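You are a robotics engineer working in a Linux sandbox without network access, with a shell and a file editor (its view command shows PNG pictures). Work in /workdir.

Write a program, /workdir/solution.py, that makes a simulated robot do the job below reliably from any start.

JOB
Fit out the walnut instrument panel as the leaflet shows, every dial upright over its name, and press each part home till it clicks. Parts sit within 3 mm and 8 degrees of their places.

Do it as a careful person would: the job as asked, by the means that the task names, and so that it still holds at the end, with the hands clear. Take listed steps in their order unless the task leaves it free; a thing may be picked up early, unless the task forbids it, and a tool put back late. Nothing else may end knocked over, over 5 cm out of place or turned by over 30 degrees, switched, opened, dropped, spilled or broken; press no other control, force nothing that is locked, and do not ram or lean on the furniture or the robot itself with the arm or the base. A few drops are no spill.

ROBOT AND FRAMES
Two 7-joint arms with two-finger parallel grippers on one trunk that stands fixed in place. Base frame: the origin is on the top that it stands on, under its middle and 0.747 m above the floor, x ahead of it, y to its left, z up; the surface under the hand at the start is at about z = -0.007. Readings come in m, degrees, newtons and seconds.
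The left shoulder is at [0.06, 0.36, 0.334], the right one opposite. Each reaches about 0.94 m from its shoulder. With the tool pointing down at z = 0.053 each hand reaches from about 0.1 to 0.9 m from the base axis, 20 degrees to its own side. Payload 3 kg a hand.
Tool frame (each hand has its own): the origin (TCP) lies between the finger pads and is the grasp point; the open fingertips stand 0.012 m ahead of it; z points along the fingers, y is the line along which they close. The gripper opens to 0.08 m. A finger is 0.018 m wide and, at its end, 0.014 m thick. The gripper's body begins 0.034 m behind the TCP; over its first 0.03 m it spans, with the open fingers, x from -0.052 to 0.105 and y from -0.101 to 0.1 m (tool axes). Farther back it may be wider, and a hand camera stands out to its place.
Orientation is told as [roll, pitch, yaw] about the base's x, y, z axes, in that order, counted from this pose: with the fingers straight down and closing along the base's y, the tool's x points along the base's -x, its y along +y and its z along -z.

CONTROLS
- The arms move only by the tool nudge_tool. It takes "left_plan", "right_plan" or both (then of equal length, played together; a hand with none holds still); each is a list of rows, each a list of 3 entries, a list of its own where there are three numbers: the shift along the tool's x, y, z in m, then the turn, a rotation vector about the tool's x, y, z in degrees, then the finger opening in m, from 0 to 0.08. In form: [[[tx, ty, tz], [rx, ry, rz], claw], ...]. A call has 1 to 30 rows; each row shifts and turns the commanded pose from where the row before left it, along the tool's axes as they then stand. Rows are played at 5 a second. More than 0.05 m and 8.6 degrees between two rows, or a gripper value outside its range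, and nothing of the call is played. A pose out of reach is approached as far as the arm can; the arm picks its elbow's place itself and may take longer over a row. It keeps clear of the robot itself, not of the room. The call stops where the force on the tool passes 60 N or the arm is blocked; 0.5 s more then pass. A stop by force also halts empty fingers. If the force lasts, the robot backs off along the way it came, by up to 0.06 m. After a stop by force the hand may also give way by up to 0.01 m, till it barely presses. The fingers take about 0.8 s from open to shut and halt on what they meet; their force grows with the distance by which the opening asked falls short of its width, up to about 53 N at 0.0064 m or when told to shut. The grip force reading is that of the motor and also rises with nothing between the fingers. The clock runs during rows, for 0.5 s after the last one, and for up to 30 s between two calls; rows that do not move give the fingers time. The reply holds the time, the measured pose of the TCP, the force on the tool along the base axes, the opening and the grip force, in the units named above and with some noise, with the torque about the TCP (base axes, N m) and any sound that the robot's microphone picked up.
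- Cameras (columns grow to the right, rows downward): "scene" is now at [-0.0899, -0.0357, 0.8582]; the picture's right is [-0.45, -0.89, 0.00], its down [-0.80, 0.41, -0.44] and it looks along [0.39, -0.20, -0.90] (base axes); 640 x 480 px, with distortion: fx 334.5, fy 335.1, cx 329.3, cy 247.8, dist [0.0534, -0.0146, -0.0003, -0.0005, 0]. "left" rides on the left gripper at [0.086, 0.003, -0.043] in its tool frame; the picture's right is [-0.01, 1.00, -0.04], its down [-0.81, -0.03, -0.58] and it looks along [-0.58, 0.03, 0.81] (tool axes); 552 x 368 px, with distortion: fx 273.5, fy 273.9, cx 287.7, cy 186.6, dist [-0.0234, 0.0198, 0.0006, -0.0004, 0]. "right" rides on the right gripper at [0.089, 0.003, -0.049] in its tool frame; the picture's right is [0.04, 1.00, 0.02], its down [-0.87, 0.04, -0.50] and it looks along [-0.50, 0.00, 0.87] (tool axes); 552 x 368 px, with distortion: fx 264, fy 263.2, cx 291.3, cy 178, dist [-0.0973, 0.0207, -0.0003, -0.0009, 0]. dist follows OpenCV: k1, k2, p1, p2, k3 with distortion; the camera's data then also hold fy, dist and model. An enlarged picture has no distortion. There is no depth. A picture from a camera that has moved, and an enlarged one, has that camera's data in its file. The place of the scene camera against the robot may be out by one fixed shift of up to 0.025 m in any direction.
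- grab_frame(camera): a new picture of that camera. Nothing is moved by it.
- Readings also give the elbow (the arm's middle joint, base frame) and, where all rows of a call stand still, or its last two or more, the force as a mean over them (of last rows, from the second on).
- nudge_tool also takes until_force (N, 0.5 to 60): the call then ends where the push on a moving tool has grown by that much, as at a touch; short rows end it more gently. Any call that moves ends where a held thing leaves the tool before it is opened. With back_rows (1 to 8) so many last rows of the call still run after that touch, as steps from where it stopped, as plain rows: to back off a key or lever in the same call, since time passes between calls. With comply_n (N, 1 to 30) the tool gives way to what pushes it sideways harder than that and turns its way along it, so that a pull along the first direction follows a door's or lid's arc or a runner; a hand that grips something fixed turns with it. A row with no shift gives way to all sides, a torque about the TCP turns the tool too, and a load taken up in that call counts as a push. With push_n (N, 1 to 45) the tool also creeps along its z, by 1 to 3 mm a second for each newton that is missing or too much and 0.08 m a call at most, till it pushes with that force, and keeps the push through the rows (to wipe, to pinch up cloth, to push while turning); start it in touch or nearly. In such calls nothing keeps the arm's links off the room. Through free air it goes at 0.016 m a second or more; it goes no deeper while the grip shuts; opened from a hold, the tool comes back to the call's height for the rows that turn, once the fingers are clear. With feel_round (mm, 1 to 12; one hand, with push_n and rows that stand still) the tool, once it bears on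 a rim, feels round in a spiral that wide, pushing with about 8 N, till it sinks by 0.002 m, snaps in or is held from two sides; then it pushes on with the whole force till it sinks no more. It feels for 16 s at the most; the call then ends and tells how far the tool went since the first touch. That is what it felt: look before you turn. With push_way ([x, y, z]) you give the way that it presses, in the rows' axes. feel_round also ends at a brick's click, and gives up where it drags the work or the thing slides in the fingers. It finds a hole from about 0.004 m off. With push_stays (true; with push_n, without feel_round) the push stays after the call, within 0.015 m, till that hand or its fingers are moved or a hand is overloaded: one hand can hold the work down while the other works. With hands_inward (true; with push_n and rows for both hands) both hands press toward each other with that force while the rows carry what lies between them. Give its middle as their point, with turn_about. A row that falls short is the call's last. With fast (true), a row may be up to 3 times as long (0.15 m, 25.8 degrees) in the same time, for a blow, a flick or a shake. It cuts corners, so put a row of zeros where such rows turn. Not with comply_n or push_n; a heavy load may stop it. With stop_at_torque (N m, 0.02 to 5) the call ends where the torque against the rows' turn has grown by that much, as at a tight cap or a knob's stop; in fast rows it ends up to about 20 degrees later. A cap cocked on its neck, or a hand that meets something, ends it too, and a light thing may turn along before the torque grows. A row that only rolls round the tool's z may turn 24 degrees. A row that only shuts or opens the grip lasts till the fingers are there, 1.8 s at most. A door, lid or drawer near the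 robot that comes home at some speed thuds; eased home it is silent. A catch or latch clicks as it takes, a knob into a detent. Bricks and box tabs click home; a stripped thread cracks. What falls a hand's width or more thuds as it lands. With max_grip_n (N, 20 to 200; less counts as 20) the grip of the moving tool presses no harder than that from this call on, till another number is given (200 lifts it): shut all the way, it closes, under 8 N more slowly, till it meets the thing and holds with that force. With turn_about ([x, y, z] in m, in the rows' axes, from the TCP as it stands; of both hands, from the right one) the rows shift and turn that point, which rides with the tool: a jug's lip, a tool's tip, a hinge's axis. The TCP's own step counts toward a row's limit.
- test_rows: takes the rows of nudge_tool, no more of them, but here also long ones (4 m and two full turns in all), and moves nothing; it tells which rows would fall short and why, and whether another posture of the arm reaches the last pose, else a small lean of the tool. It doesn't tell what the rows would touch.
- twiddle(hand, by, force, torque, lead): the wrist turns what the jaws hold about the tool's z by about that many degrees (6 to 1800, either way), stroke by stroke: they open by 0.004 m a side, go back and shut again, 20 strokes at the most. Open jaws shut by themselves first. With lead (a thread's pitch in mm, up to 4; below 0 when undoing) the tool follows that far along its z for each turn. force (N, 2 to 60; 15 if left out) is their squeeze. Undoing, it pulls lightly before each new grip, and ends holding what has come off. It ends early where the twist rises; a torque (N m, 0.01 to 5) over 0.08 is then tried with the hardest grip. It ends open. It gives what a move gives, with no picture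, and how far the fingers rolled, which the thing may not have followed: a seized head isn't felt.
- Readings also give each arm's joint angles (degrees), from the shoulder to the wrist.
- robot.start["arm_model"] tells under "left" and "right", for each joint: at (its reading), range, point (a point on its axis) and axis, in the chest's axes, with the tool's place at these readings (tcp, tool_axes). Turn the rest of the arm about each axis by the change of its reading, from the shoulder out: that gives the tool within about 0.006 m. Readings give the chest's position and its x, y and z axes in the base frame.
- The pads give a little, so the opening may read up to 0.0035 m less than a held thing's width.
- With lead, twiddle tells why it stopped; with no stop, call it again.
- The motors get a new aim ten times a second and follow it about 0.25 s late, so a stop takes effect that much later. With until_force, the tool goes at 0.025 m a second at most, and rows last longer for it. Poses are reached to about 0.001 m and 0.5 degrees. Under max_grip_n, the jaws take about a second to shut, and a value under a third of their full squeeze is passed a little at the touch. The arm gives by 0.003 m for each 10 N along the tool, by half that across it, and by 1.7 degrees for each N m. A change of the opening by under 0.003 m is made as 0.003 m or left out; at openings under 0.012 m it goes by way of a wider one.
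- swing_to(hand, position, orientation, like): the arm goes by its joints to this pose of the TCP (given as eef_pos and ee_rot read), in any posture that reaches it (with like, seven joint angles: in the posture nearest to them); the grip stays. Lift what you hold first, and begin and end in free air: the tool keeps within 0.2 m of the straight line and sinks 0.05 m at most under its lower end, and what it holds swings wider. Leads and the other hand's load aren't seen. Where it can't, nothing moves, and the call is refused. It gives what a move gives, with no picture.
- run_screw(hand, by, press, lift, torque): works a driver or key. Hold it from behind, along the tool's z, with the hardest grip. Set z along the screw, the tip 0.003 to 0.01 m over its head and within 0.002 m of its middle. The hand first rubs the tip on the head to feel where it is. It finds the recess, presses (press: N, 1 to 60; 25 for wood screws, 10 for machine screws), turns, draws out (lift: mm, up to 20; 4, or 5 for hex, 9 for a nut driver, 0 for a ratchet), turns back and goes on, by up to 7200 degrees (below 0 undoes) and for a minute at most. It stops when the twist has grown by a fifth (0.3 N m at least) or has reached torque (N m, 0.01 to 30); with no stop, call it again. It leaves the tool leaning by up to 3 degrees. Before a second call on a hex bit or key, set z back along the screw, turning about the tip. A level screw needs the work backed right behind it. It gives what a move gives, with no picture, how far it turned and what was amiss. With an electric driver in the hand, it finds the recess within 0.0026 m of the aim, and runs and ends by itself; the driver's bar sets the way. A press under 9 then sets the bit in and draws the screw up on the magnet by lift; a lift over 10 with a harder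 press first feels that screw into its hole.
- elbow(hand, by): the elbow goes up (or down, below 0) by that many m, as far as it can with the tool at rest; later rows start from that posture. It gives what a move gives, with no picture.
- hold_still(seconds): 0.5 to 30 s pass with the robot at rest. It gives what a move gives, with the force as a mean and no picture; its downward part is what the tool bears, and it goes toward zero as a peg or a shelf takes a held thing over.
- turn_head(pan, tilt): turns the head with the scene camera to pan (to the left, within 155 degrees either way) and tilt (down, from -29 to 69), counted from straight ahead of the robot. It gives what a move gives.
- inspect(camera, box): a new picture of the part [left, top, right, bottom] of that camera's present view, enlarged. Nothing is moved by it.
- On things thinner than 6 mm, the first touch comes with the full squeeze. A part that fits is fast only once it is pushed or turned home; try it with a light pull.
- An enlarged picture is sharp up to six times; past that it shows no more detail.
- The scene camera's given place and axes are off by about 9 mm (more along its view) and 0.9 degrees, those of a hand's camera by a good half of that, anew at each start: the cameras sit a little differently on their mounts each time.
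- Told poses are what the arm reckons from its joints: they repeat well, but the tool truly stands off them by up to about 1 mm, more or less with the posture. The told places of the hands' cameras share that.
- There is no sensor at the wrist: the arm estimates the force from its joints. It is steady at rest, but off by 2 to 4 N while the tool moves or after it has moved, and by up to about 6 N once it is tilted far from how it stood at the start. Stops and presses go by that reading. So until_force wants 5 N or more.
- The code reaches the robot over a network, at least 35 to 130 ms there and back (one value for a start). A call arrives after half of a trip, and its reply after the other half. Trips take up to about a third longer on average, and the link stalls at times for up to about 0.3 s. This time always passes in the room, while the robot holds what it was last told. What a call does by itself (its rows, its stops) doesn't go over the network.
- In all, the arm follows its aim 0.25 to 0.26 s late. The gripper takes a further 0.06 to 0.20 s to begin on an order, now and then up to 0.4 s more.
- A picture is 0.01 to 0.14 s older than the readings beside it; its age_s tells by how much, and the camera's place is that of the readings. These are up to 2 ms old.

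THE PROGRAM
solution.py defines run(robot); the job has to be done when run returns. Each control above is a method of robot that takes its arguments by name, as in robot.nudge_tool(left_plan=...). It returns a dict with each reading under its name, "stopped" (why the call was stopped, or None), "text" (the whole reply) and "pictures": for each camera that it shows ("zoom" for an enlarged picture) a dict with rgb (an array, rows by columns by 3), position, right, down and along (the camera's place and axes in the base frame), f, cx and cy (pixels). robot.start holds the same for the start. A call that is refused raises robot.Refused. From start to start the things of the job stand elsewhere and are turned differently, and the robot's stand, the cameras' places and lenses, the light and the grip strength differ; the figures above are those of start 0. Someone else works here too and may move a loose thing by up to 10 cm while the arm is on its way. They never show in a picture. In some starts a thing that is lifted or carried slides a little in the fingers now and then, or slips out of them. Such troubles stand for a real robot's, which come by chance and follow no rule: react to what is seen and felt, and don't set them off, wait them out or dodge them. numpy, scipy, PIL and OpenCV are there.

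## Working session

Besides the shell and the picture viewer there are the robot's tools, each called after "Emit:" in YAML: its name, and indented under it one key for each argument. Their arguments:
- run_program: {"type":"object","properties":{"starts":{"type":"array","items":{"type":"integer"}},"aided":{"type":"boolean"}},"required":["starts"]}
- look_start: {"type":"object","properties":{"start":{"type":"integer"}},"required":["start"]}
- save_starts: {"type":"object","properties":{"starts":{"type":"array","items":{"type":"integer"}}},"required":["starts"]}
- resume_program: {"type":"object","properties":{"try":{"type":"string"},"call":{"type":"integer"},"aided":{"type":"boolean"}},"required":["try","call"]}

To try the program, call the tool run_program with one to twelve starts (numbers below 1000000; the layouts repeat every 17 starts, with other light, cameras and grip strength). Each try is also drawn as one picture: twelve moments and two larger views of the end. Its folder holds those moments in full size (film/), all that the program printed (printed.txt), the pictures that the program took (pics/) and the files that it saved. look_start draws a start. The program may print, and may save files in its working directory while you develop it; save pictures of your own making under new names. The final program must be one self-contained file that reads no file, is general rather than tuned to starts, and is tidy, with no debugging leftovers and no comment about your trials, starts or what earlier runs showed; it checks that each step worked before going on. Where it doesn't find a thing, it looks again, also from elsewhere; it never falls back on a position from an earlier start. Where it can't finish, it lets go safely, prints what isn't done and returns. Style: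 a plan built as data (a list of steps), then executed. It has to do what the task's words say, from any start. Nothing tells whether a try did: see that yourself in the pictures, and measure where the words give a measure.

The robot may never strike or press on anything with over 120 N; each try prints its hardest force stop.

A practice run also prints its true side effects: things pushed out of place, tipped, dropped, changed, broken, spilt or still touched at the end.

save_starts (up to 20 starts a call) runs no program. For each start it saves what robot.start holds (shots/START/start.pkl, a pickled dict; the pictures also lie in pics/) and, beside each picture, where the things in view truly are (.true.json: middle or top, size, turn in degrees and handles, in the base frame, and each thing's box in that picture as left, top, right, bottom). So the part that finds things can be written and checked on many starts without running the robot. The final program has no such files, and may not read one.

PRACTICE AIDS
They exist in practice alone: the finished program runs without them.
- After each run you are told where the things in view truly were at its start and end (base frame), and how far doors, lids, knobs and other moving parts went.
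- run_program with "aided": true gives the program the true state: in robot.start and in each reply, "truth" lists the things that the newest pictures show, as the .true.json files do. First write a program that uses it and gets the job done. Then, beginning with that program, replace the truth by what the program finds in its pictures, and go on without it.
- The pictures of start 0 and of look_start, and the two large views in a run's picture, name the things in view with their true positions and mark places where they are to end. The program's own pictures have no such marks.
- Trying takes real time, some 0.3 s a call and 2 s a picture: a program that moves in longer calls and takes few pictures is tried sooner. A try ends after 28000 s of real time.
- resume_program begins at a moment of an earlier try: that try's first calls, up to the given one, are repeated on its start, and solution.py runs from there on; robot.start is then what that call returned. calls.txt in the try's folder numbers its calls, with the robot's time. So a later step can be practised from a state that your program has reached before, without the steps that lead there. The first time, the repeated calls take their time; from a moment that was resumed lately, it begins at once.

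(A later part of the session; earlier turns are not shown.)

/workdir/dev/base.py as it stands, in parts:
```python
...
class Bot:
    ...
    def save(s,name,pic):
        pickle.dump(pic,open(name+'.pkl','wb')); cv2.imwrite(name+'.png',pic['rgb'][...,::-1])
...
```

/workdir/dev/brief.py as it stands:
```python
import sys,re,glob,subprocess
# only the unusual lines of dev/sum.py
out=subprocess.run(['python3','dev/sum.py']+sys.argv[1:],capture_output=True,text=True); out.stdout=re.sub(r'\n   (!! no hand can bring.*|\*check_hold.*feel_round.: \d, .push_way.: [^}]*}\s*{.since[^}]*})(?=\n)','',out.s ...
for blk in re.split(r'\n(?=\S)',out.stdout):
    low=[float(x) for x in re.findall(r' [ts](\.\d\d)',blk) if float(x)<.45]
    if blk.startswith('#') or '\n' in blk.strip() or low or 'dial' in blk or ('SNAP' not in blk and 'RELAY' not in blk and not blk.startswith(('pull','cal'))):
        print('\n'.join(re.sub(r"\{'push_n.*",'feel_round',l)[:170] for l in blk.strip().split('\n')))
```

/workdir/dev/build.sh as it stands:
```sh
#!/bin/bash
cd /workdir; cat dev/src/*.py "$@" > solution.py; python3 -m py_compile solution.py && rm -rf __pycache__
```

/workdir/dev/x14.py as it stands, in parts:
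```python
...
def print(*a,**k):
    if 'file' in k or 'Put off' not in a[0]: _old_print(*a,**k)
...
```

View /workdir/v/ends_057_0.png

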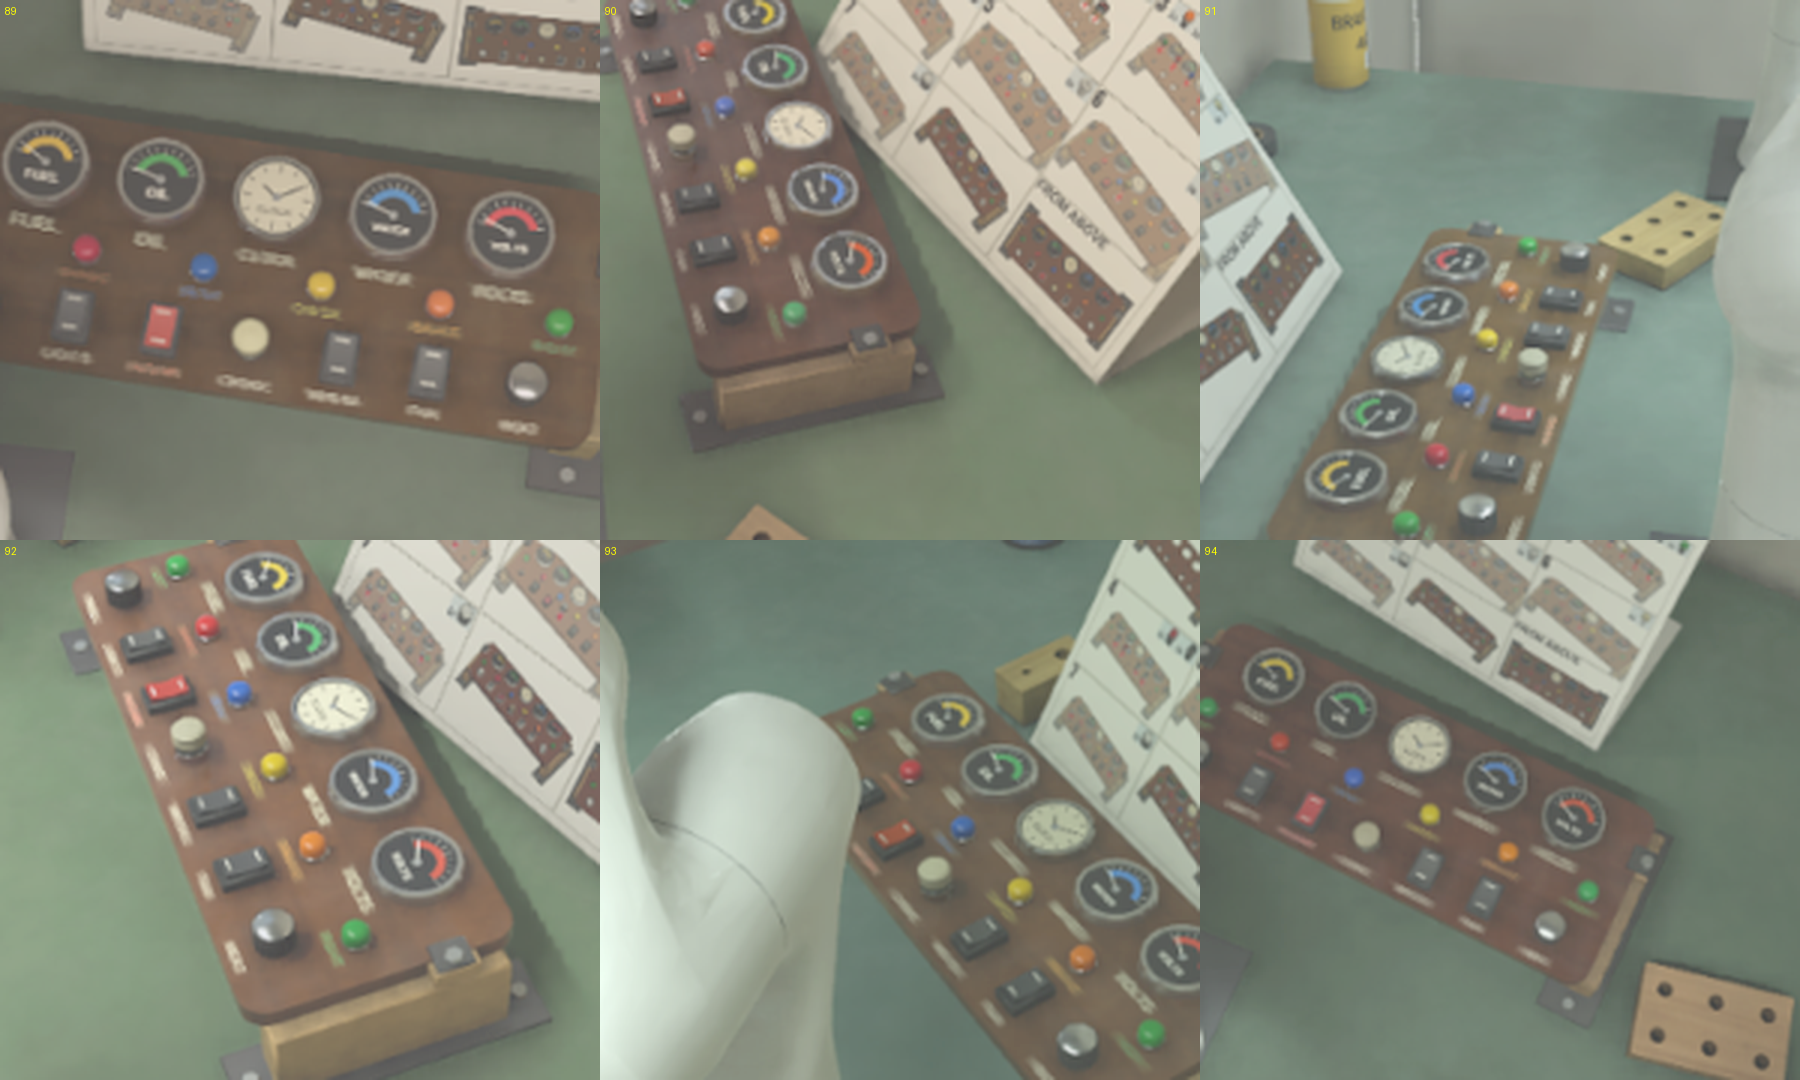

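View /workdir/v/ends_057_1.png

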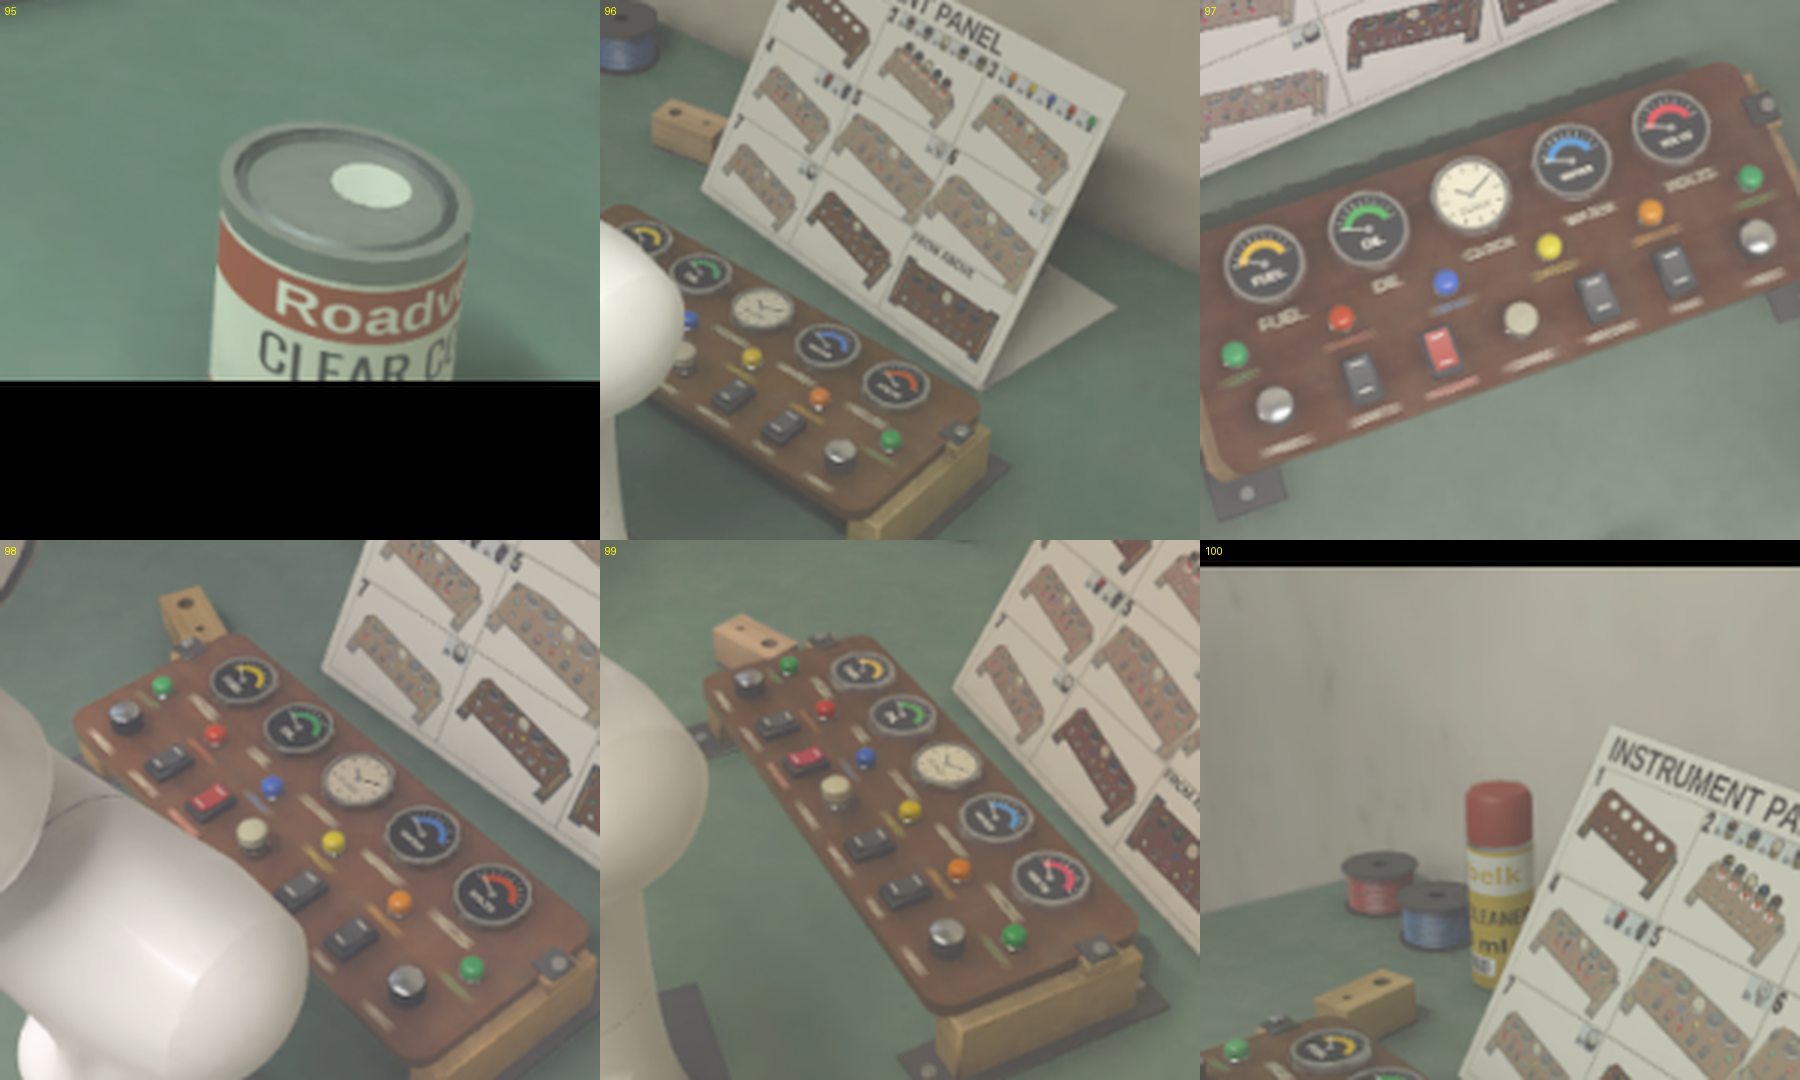

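```bash
cd /workdir && python3 - <<'EOF'
import glob
from PIL import Image,ImageDraw
M=Image.new('RGB',(1800,1680))
for i,s in enumerate((89,94,95,100,93,96)):
    d=f'runs/057_start{s}'
    im=Image.open(sorted(glob.glob(d+'/film/*.png'))[-1]).convert('RGB').crop((100,50,580,350)) if i<4 else Image.open(d+'/film.png').convert('RGB').crop((720,620,1200,920))
    c=im.resize((900,560),Image.LANCZOS).point(lambda v:int(255*(v/255)**0.7))
    ImageDraw.Draw(c).text((5,5),str(s),fill=(255,0,0)); M.paste(c,(i%2*900,i//2*560))
M.save('v/ends_057_rest.png')
EOF
awk '{print $4,$5,$6,$7}' runs/057_start99/calls.txt | sort | uniq -c; ls runs/057_start99/pics | wc -l; ls runs/057_start99/pics | tail -6
```

```text
      5 elbow   
     24 grab_frame   
    118 inspect   
    392 nudge_tool   
     23 test_rows   
290
595_zoom.json
595_zoom.png
597_zoom.json
597_zoom.png
601_zoom.json
601_zoom.png
```

View /workdir/v/ends_057_rest.png

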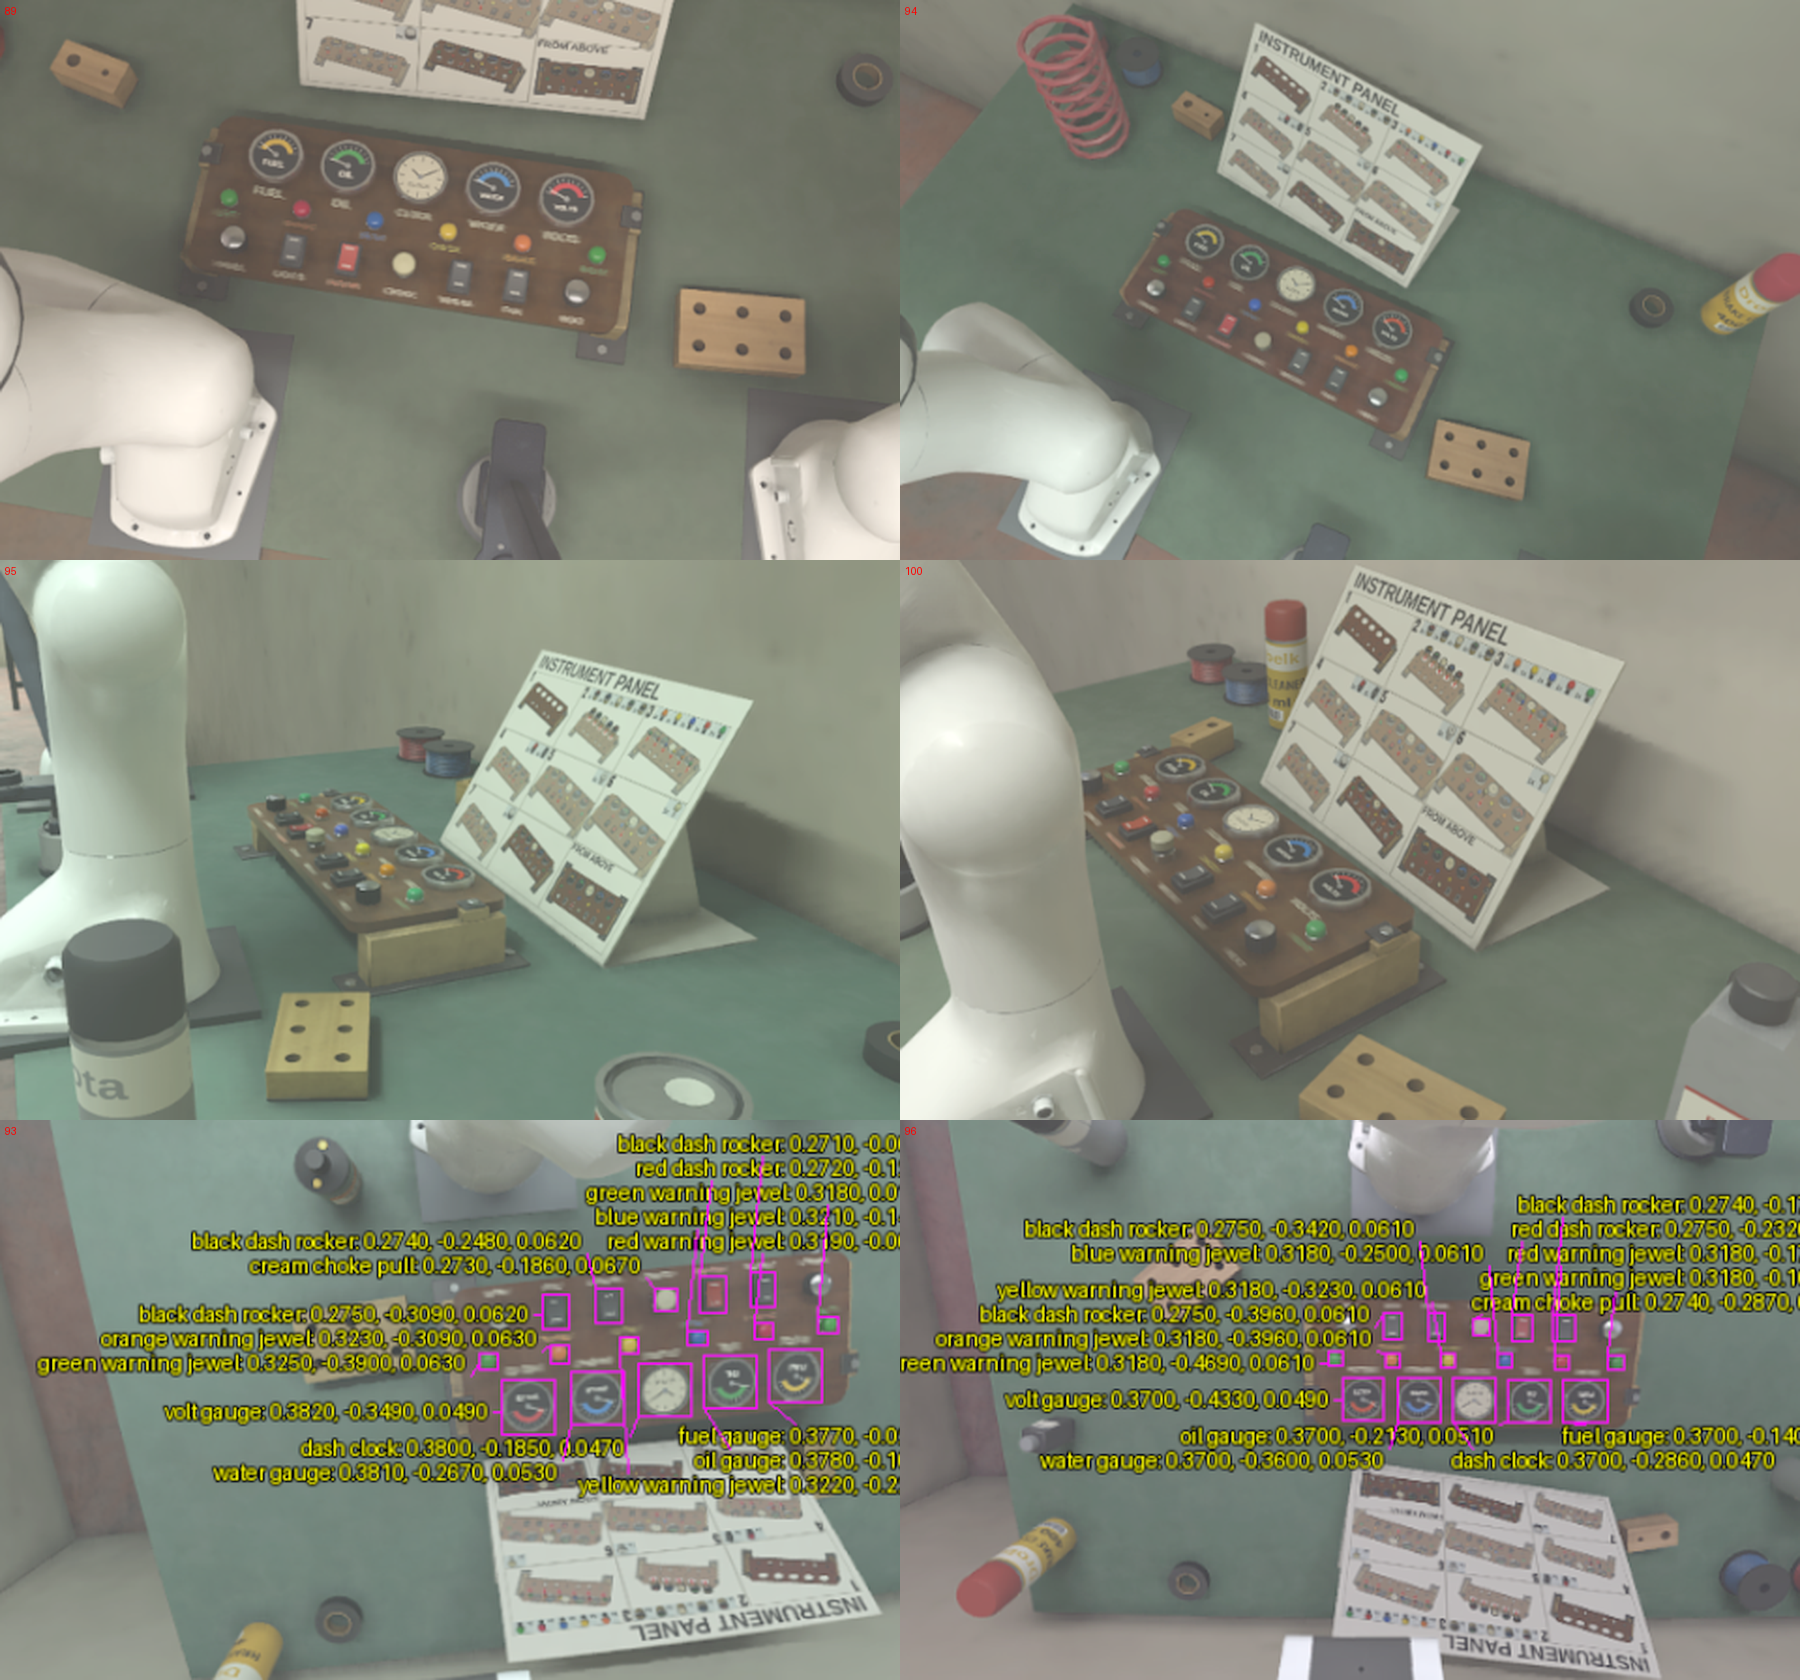

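```bash
cd /workdir && cp solution.py dev/final_057.py && python3 - <<'EOF'
import glob
for s in range(89,101):
    L=[l.split() for l in open(f'runs/057_start{s}/calls.txt')]
    first=next(i for i,l in enumerate(L) if l[3]=='test_rows')
    seq=''.join({'nudge_tool':'.','inspect':'i','grab_frame':'G','test_rows':'|','elbow':'','swing_to':'S'}[l[3]] for l in L[first:])
    print(s,' '.join('%d%s'%(p.count('i'),'G'*p.count('G')) for p in seq.split('|') if p))
EOF
dev/build.sh dev/log.py
```

```text
89 4 4 4 4 4 3 3 3 3 3 3 3 3 3 3 3 3 10 3 3
90 4 4 4 4 4 3 3 3 3 3 3 3 3 3 6 3 3 3 3 2 3
91 4 4 4 4 2 4 3 3 3 3 3 3 3 3 3 6 3 3 3 3 3
92 4 4 4 4 4 3 3 3 3 3 3 3 6 3 3 3 3 3 3 3
93 4 4 4 4 10 4 3 3 3 3 3 3 3 3 2 3 6 3 3 3 3 3
94 4 4 4 4 4 3 3 3 3 3 3 3 3 3 6 3 3 3 3 3
95 10 4 4 4 4 4 3 3 3 3 3 3 3 3 2 3 6 3 3 3 3 2 3
96 4 4 4 4 4 3 3 3 3 3 3 3 3 3 6 3 3 3 3 3
97 4 4 4 4 4 3 3 3 3 3 3 3 3 3 2 3 3 3 3 3
98 4 4 4 4 4 3 3 3 3 3 3 10 6 3 3 2 3 2 3 3 3 3 3
99 4 4 4 4 4 3 3 3 3 3 3 3 3 10 6 6 3 6 3 3 3 3 3
100 4 4 4 4 4 3 3 3 3 3 3 3 6 3 2 10 6 6 3 2 3 3 3 3 3
```

Emit:
run_program:
  starts: [99]
  aided: true

```text
start 99: the program ran to its end; ended at 1072 s after 564 calls; force stops 0; side effects: none; picture: runs/058_start99/film.png
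truly, at the start (base frame, m): cream choke pull middle [0.308, 0.144, 0.03], turned 78.0 degrees; fuel gauge middle [0.551, 0.103, 0.018], turned -25.0 degrees; oil gauge middle [0.159, 0.139, 0.022], turned -89.0 degrees; dash clock middle [0.407, 0.116, 0.026], turned -82.0 degrees; water gauge middle [0.501, 0.237, 0.02], turned -116.0 degrees; volt gauge middle [0.355, 0.228, 0.024], turned -66.0 degrees; green warning jewel middle [0.237, -0.47, 0.023], turned -21.0 degrees; red warning jewel middle [0.263, -0.524, 0.023], turned 19.0 degrees; blue warning jewel middle [0.212, -0.556, 0.023], turned 9.0 degrees; yellow warning jewel middle [0.25, -0.567, 0.023], turned 162.0 degrees; orange warning jewel middle [0.225, -0.513, 0.023], turned 159.0 degrees; green warning jewel middle [0.275, -0.481, 0.023], turned 0.0 degrees; black dash rocker middle [0.435, -0.537, 0.014], turned 85.0 degrees; red dash rocker middle [0.44, -0.474, 0.014], turned 114.0 degrees; black dash rocker middle [0.389, -0.447, 0.014], turned -41.0 degrees; black dash rocker middle [0.643, -0.428, 0.014], turned -58.0 degrees
truly, at the end (base frame, m): cream choke pull middle [0.296, -0.183, 0.069], turned 81.0 degrees; fuel gauge middle [0.376, -0.021, 0.058], turned -83.0 degrees; oil gauge middle [0.385, -0.096, 0.054], turned -83.0 degrees; dash clock middle [0.394, -0.171, 0.05], turned -84.0 degrees; water gauge middle [0.403, -0.247, 0.056], turned -83.0 degrees; volt gauge middle [0.412, -0.322, 0.052], turned -83.0 degrees; green warning jewel middle [0.363, -0.366, 0.065], turned 39.0 degrees; red warning jewel middle [0.327, -0.065, 0.065], turned 65.0 degrees; blue warning jewel middle [0.336, -0.14, 0.065], turned 26.0 degrees; yellow warning jewel middle [0.345, -0.215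, 0.065], turned -167.0 degrees; orange warning jewel middle [0.354, -0.291, 0.065], turned -111.0 degrees; green warning jewel middle [0.318, 0.011, 0.065], turned 45.0 degrees; black dash rocker middle [0.282, -0.07, 0.064], turned 96.0 degrees; red dash rocker middle [0.289, -0.126, 0.064], turned 96.0 degrees; black dash rocker middle [0.303, -0.239, 0.064], turned -83.0 degrees; black dash rocker middle [0.309, -0.296, 0.064], turned -83.0 degrees
```

```bash
cd /workdir && cp dev/final_057.py solution.py && md5sum solution.py && cmp solution.py runs/057_start99/solution.py && echo same; python3 dev/brief.py 058 | cut -c1-170 | head -30; python3 - <<'EOF'
import glob
from PIL import Image,ImageDraw
rows=[]
for s in range(89,101):
    d=f'runs/057_start{s}'
    L=[l.split() for l in open(d+'/calls.txt')]
    Z=sorted(glob.glob(d+'/pics/*_zoom.png'))
    assert len(Z)==sum(l[3]=='inspect' for l in L)
    k=0; seg=None
    for l in L+[[0,0,0,'test_rows']]:
        if l[3]=='test_rows':
            if seg and len(seg)>6: rows.append((s,seg))
            seg=[]
        if l[3]=='inspect':
            if seg is not None: seg.append((l[1],Z[k]))
            k+=1
M=Image.new('RGB',(1900,190*len(rows)))
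for r,(s,seg) in enumerate(rows):
    for c,(t,f) in enumerate(seg):
        im=Image.open(f).convert('RGB'); im.thumbnail((188,188)); ImageDraw.Draw(im).text((2,2),f'{s} {t}',fill=(255,255,0)); M.paste(im,(c*190,r*190))
M.save('v/search_057.png')
EOF
```

```text
f9e9550a640078b2203438e96b911f0b  solution.py
same
# runs/058_start99
water 76 L c0.5 g15/0 t.84 t.84 t.62 t.81
   *insert 266.1 l n30 [482.9 148.1 51.7] [-98 0 -0] e[80.6 395.8 -69.0] F[2 0 -0] w3.1/0  stopped in row 7 (left hand): the held thing left the tool; the comman
   !! the left hand was stopped in row 7 (left hand): the held thing left the tool
   note: examine water gauge [496 218 19] 0 -> FOUND 0 0.77/0 0.77/0 0.77/0 0.77/0 TRUE water gauge d[1 1 23] yaw -110.0/-111 tilt 0 looked, missing []
volts 152 R c0.8 g135/0 t.87 t.87 t.80 t.83
   *insert 376.9 r n31 [355.7 225.6 97.9] [69 -0 0] e[-55.6 548.3 -31.1] F[-0 0 -0] w4.3/0  stopped in row 5 (right hand): the held thing left the tool; the comm
   !! the right hand was stopped in row 5 (right hand): the held thing left the tool
   note: examine volts gauge [354 228 23] 0 -> FOUND 0 0.78/0 0.78/0 0.78/0 0.78/0 TRUE volt gauge d[1 0 27] yaw -66.0/-66 tilt 0 looked, missing []
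blue jewel -38 R c4.0 g0/30 t.84 t.84 t.78 t.75 c.63 c.71 !c17.5
   *check_hold 569.9 r n2 [335.6 -140.1 84.4] [-8 30 -0]  F[2 -2 1] w16.0/60 feel_round
orange jewel 114 R c3.9 g0/40 t.69 t.69 t.63 t.70 c.42 c.82 [-1.1 -0.1 1.7][0 0.4 0] !c19.8
   *check_hold 635.4 r n2 [354.3 -291.0 85.5] [7 40 0]  F[-1 -1 2] w16.0/60 feel_round
black rocker 57 R RELAY c6.0 g-34/-15 t.53 [-0.7 1.5 0][0 0 1.9] t.53 [-0.7 1.5 0][0 0 1.9] t.39 t.35
   note: examine black rocker [490 160 14] 0 -> FOUND 0 0.75/0 0.75/0 0.75/0 0.75/0 TRUE black dash rocker d[-0 -0 17] yaw -128.0/52 tilt 0
knob 174 R c3.3 g0/23 t.48 t.48 t.37 t.53 c.27 c.56 SNAP@p(-4 3 28)
```

View /workdir/v/search_057.png

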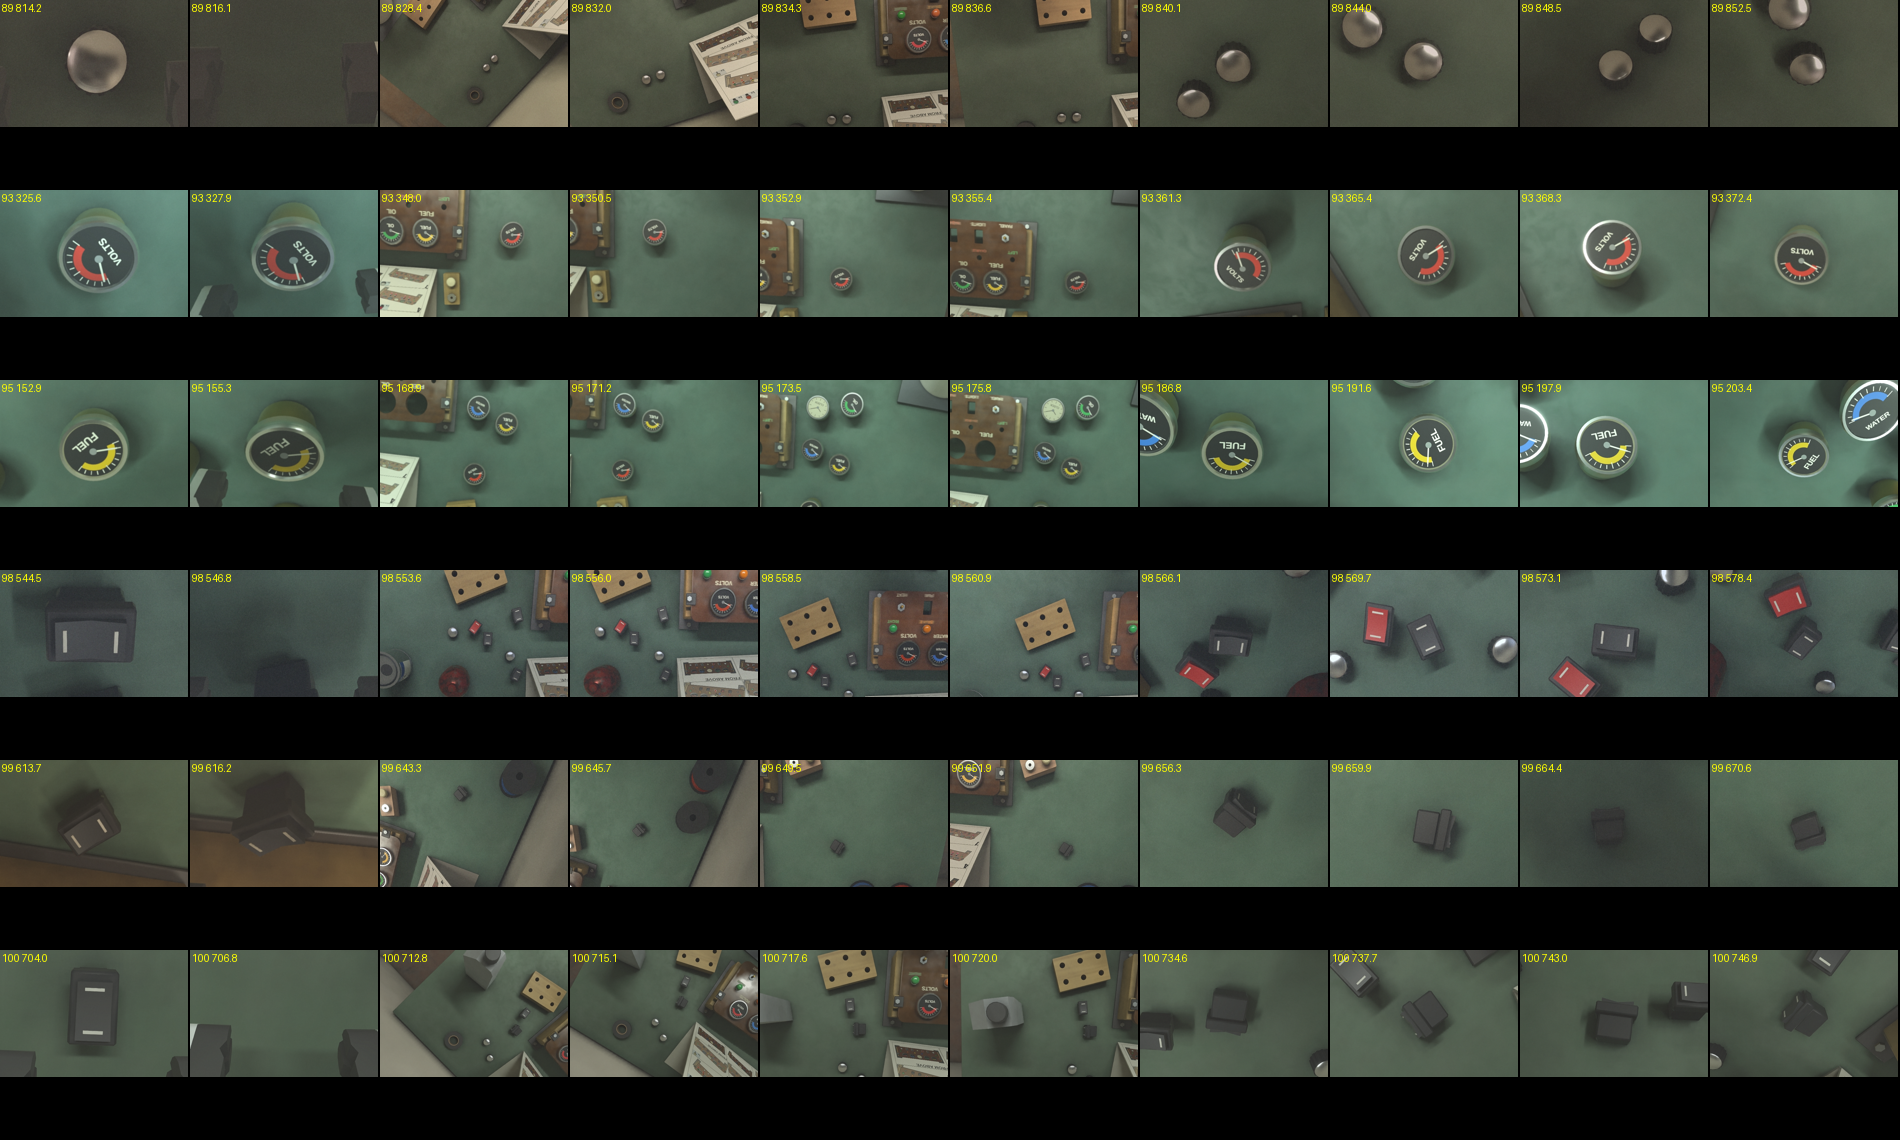

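```bash
cd /workdir && awk '$2>=327.9 && $2<=348' runs/057_start93/calls.txt | tr '\n' ';'; echo; awk '$2>=155.3 && $2<=169' runs/057_start95/calls.txt | tr '\n' ';'; echo; awk '$2>=616.2 && $2<=643.3' runs/057_start99/calls.txt | tr '\n' ';'; echo; head -32 solution.py; grep -n -i "truth\|pickle\|open(\|debug\|trial\|sleep\|hold_still" solution.py; md5sum solution.py
```

```text
182 327.9 s inspect;183 331.7 s nudge_tool;184 333.4 s nudge_tool;185 335.6 s nudge_tool;186 337.0 s nudge_tool;187 338.3 s nudge_tool;188 343.5 s nudge_tool;189 347.9 s nudge_tool;190 348.0 s inspect;
91 155.3 s inspect;92 159.0 s nudge_tool;93 160.6 s nudge_tool;94 162.7 s nudge_tool;95 164.0 s nudge_tool;96 165.2 s nudge_tool;97 168.9 s nudge_tool;98 168.9 s inspect;
349 616.2 s inspect;350 619.9 s nudge_tool;351 621.5 s nudge_tool;352 628.2 s nudge_tool;353 630.6 s nudge_tool;354 631.9 s nudge_tool;355 633.1 s nudge_tool;356 638.8 s nudge_tool;357 643.2 s nudge_tool;358 643.3 s inspect;
"""Fits out the walnut instrument panel in the order of the leaflet.

The hand cameras survey the bench: the panel's holes give its place and correct the cameras' mounts, and the parts
are found by their shapes and colours. Each part is then measured from close by, taken, lowered into its seat by
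touch and pressed home. A part that has been moved or has slipped away is looked for and taken again.
The plan and its execution stand at the end of this file.
"""

import functools
import itertools
from collections import Counter
from dataclasses import dataclass

import cv2
import numpy as np
from scipy import ndimage
from scipy.optimize import least_squares, linear_sum_assignment
from scipy.spatial import cKDTree
from scipy.spatial.transform import Rotation, Slerp

MM = 0.001
UP = np.array([0.0, 0.0, 1.0])
HANDS = ("left", "right")
SIDE = {"left": 1, "right": -1}
FINGERS_DOWN = np.diag([-1.0, 1.0, -1.0])


class Trouble(Exception):
    """Something did not go as it should; the message says what."""


def turn_z(degrees):
757:        trial, mount = unpack(values)
761:            points = trial.at(*seats.T)
859:            trials = np.concatenate([pose[0] + shifts + (outline[:, :3] - pose[0]) @ turns, outline[:, 3:] @ turns], -1)
860:            total += edges.support(*edges.drawn(trials))
1231:    trials = np.random.default_rng(0).choice(behind, (300, 3))
1232:    normals = unit(np.cross(trials[:, 1] - trials[:, 0], trials[:, 2] - trials[:, 0]))
1233:    close = np.abs(behind @ normals.T - (trials[:, 0] * normals).sum(1)) < 0.004
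f9e9550a640078b2203438e96b911f0b  solution.py
```

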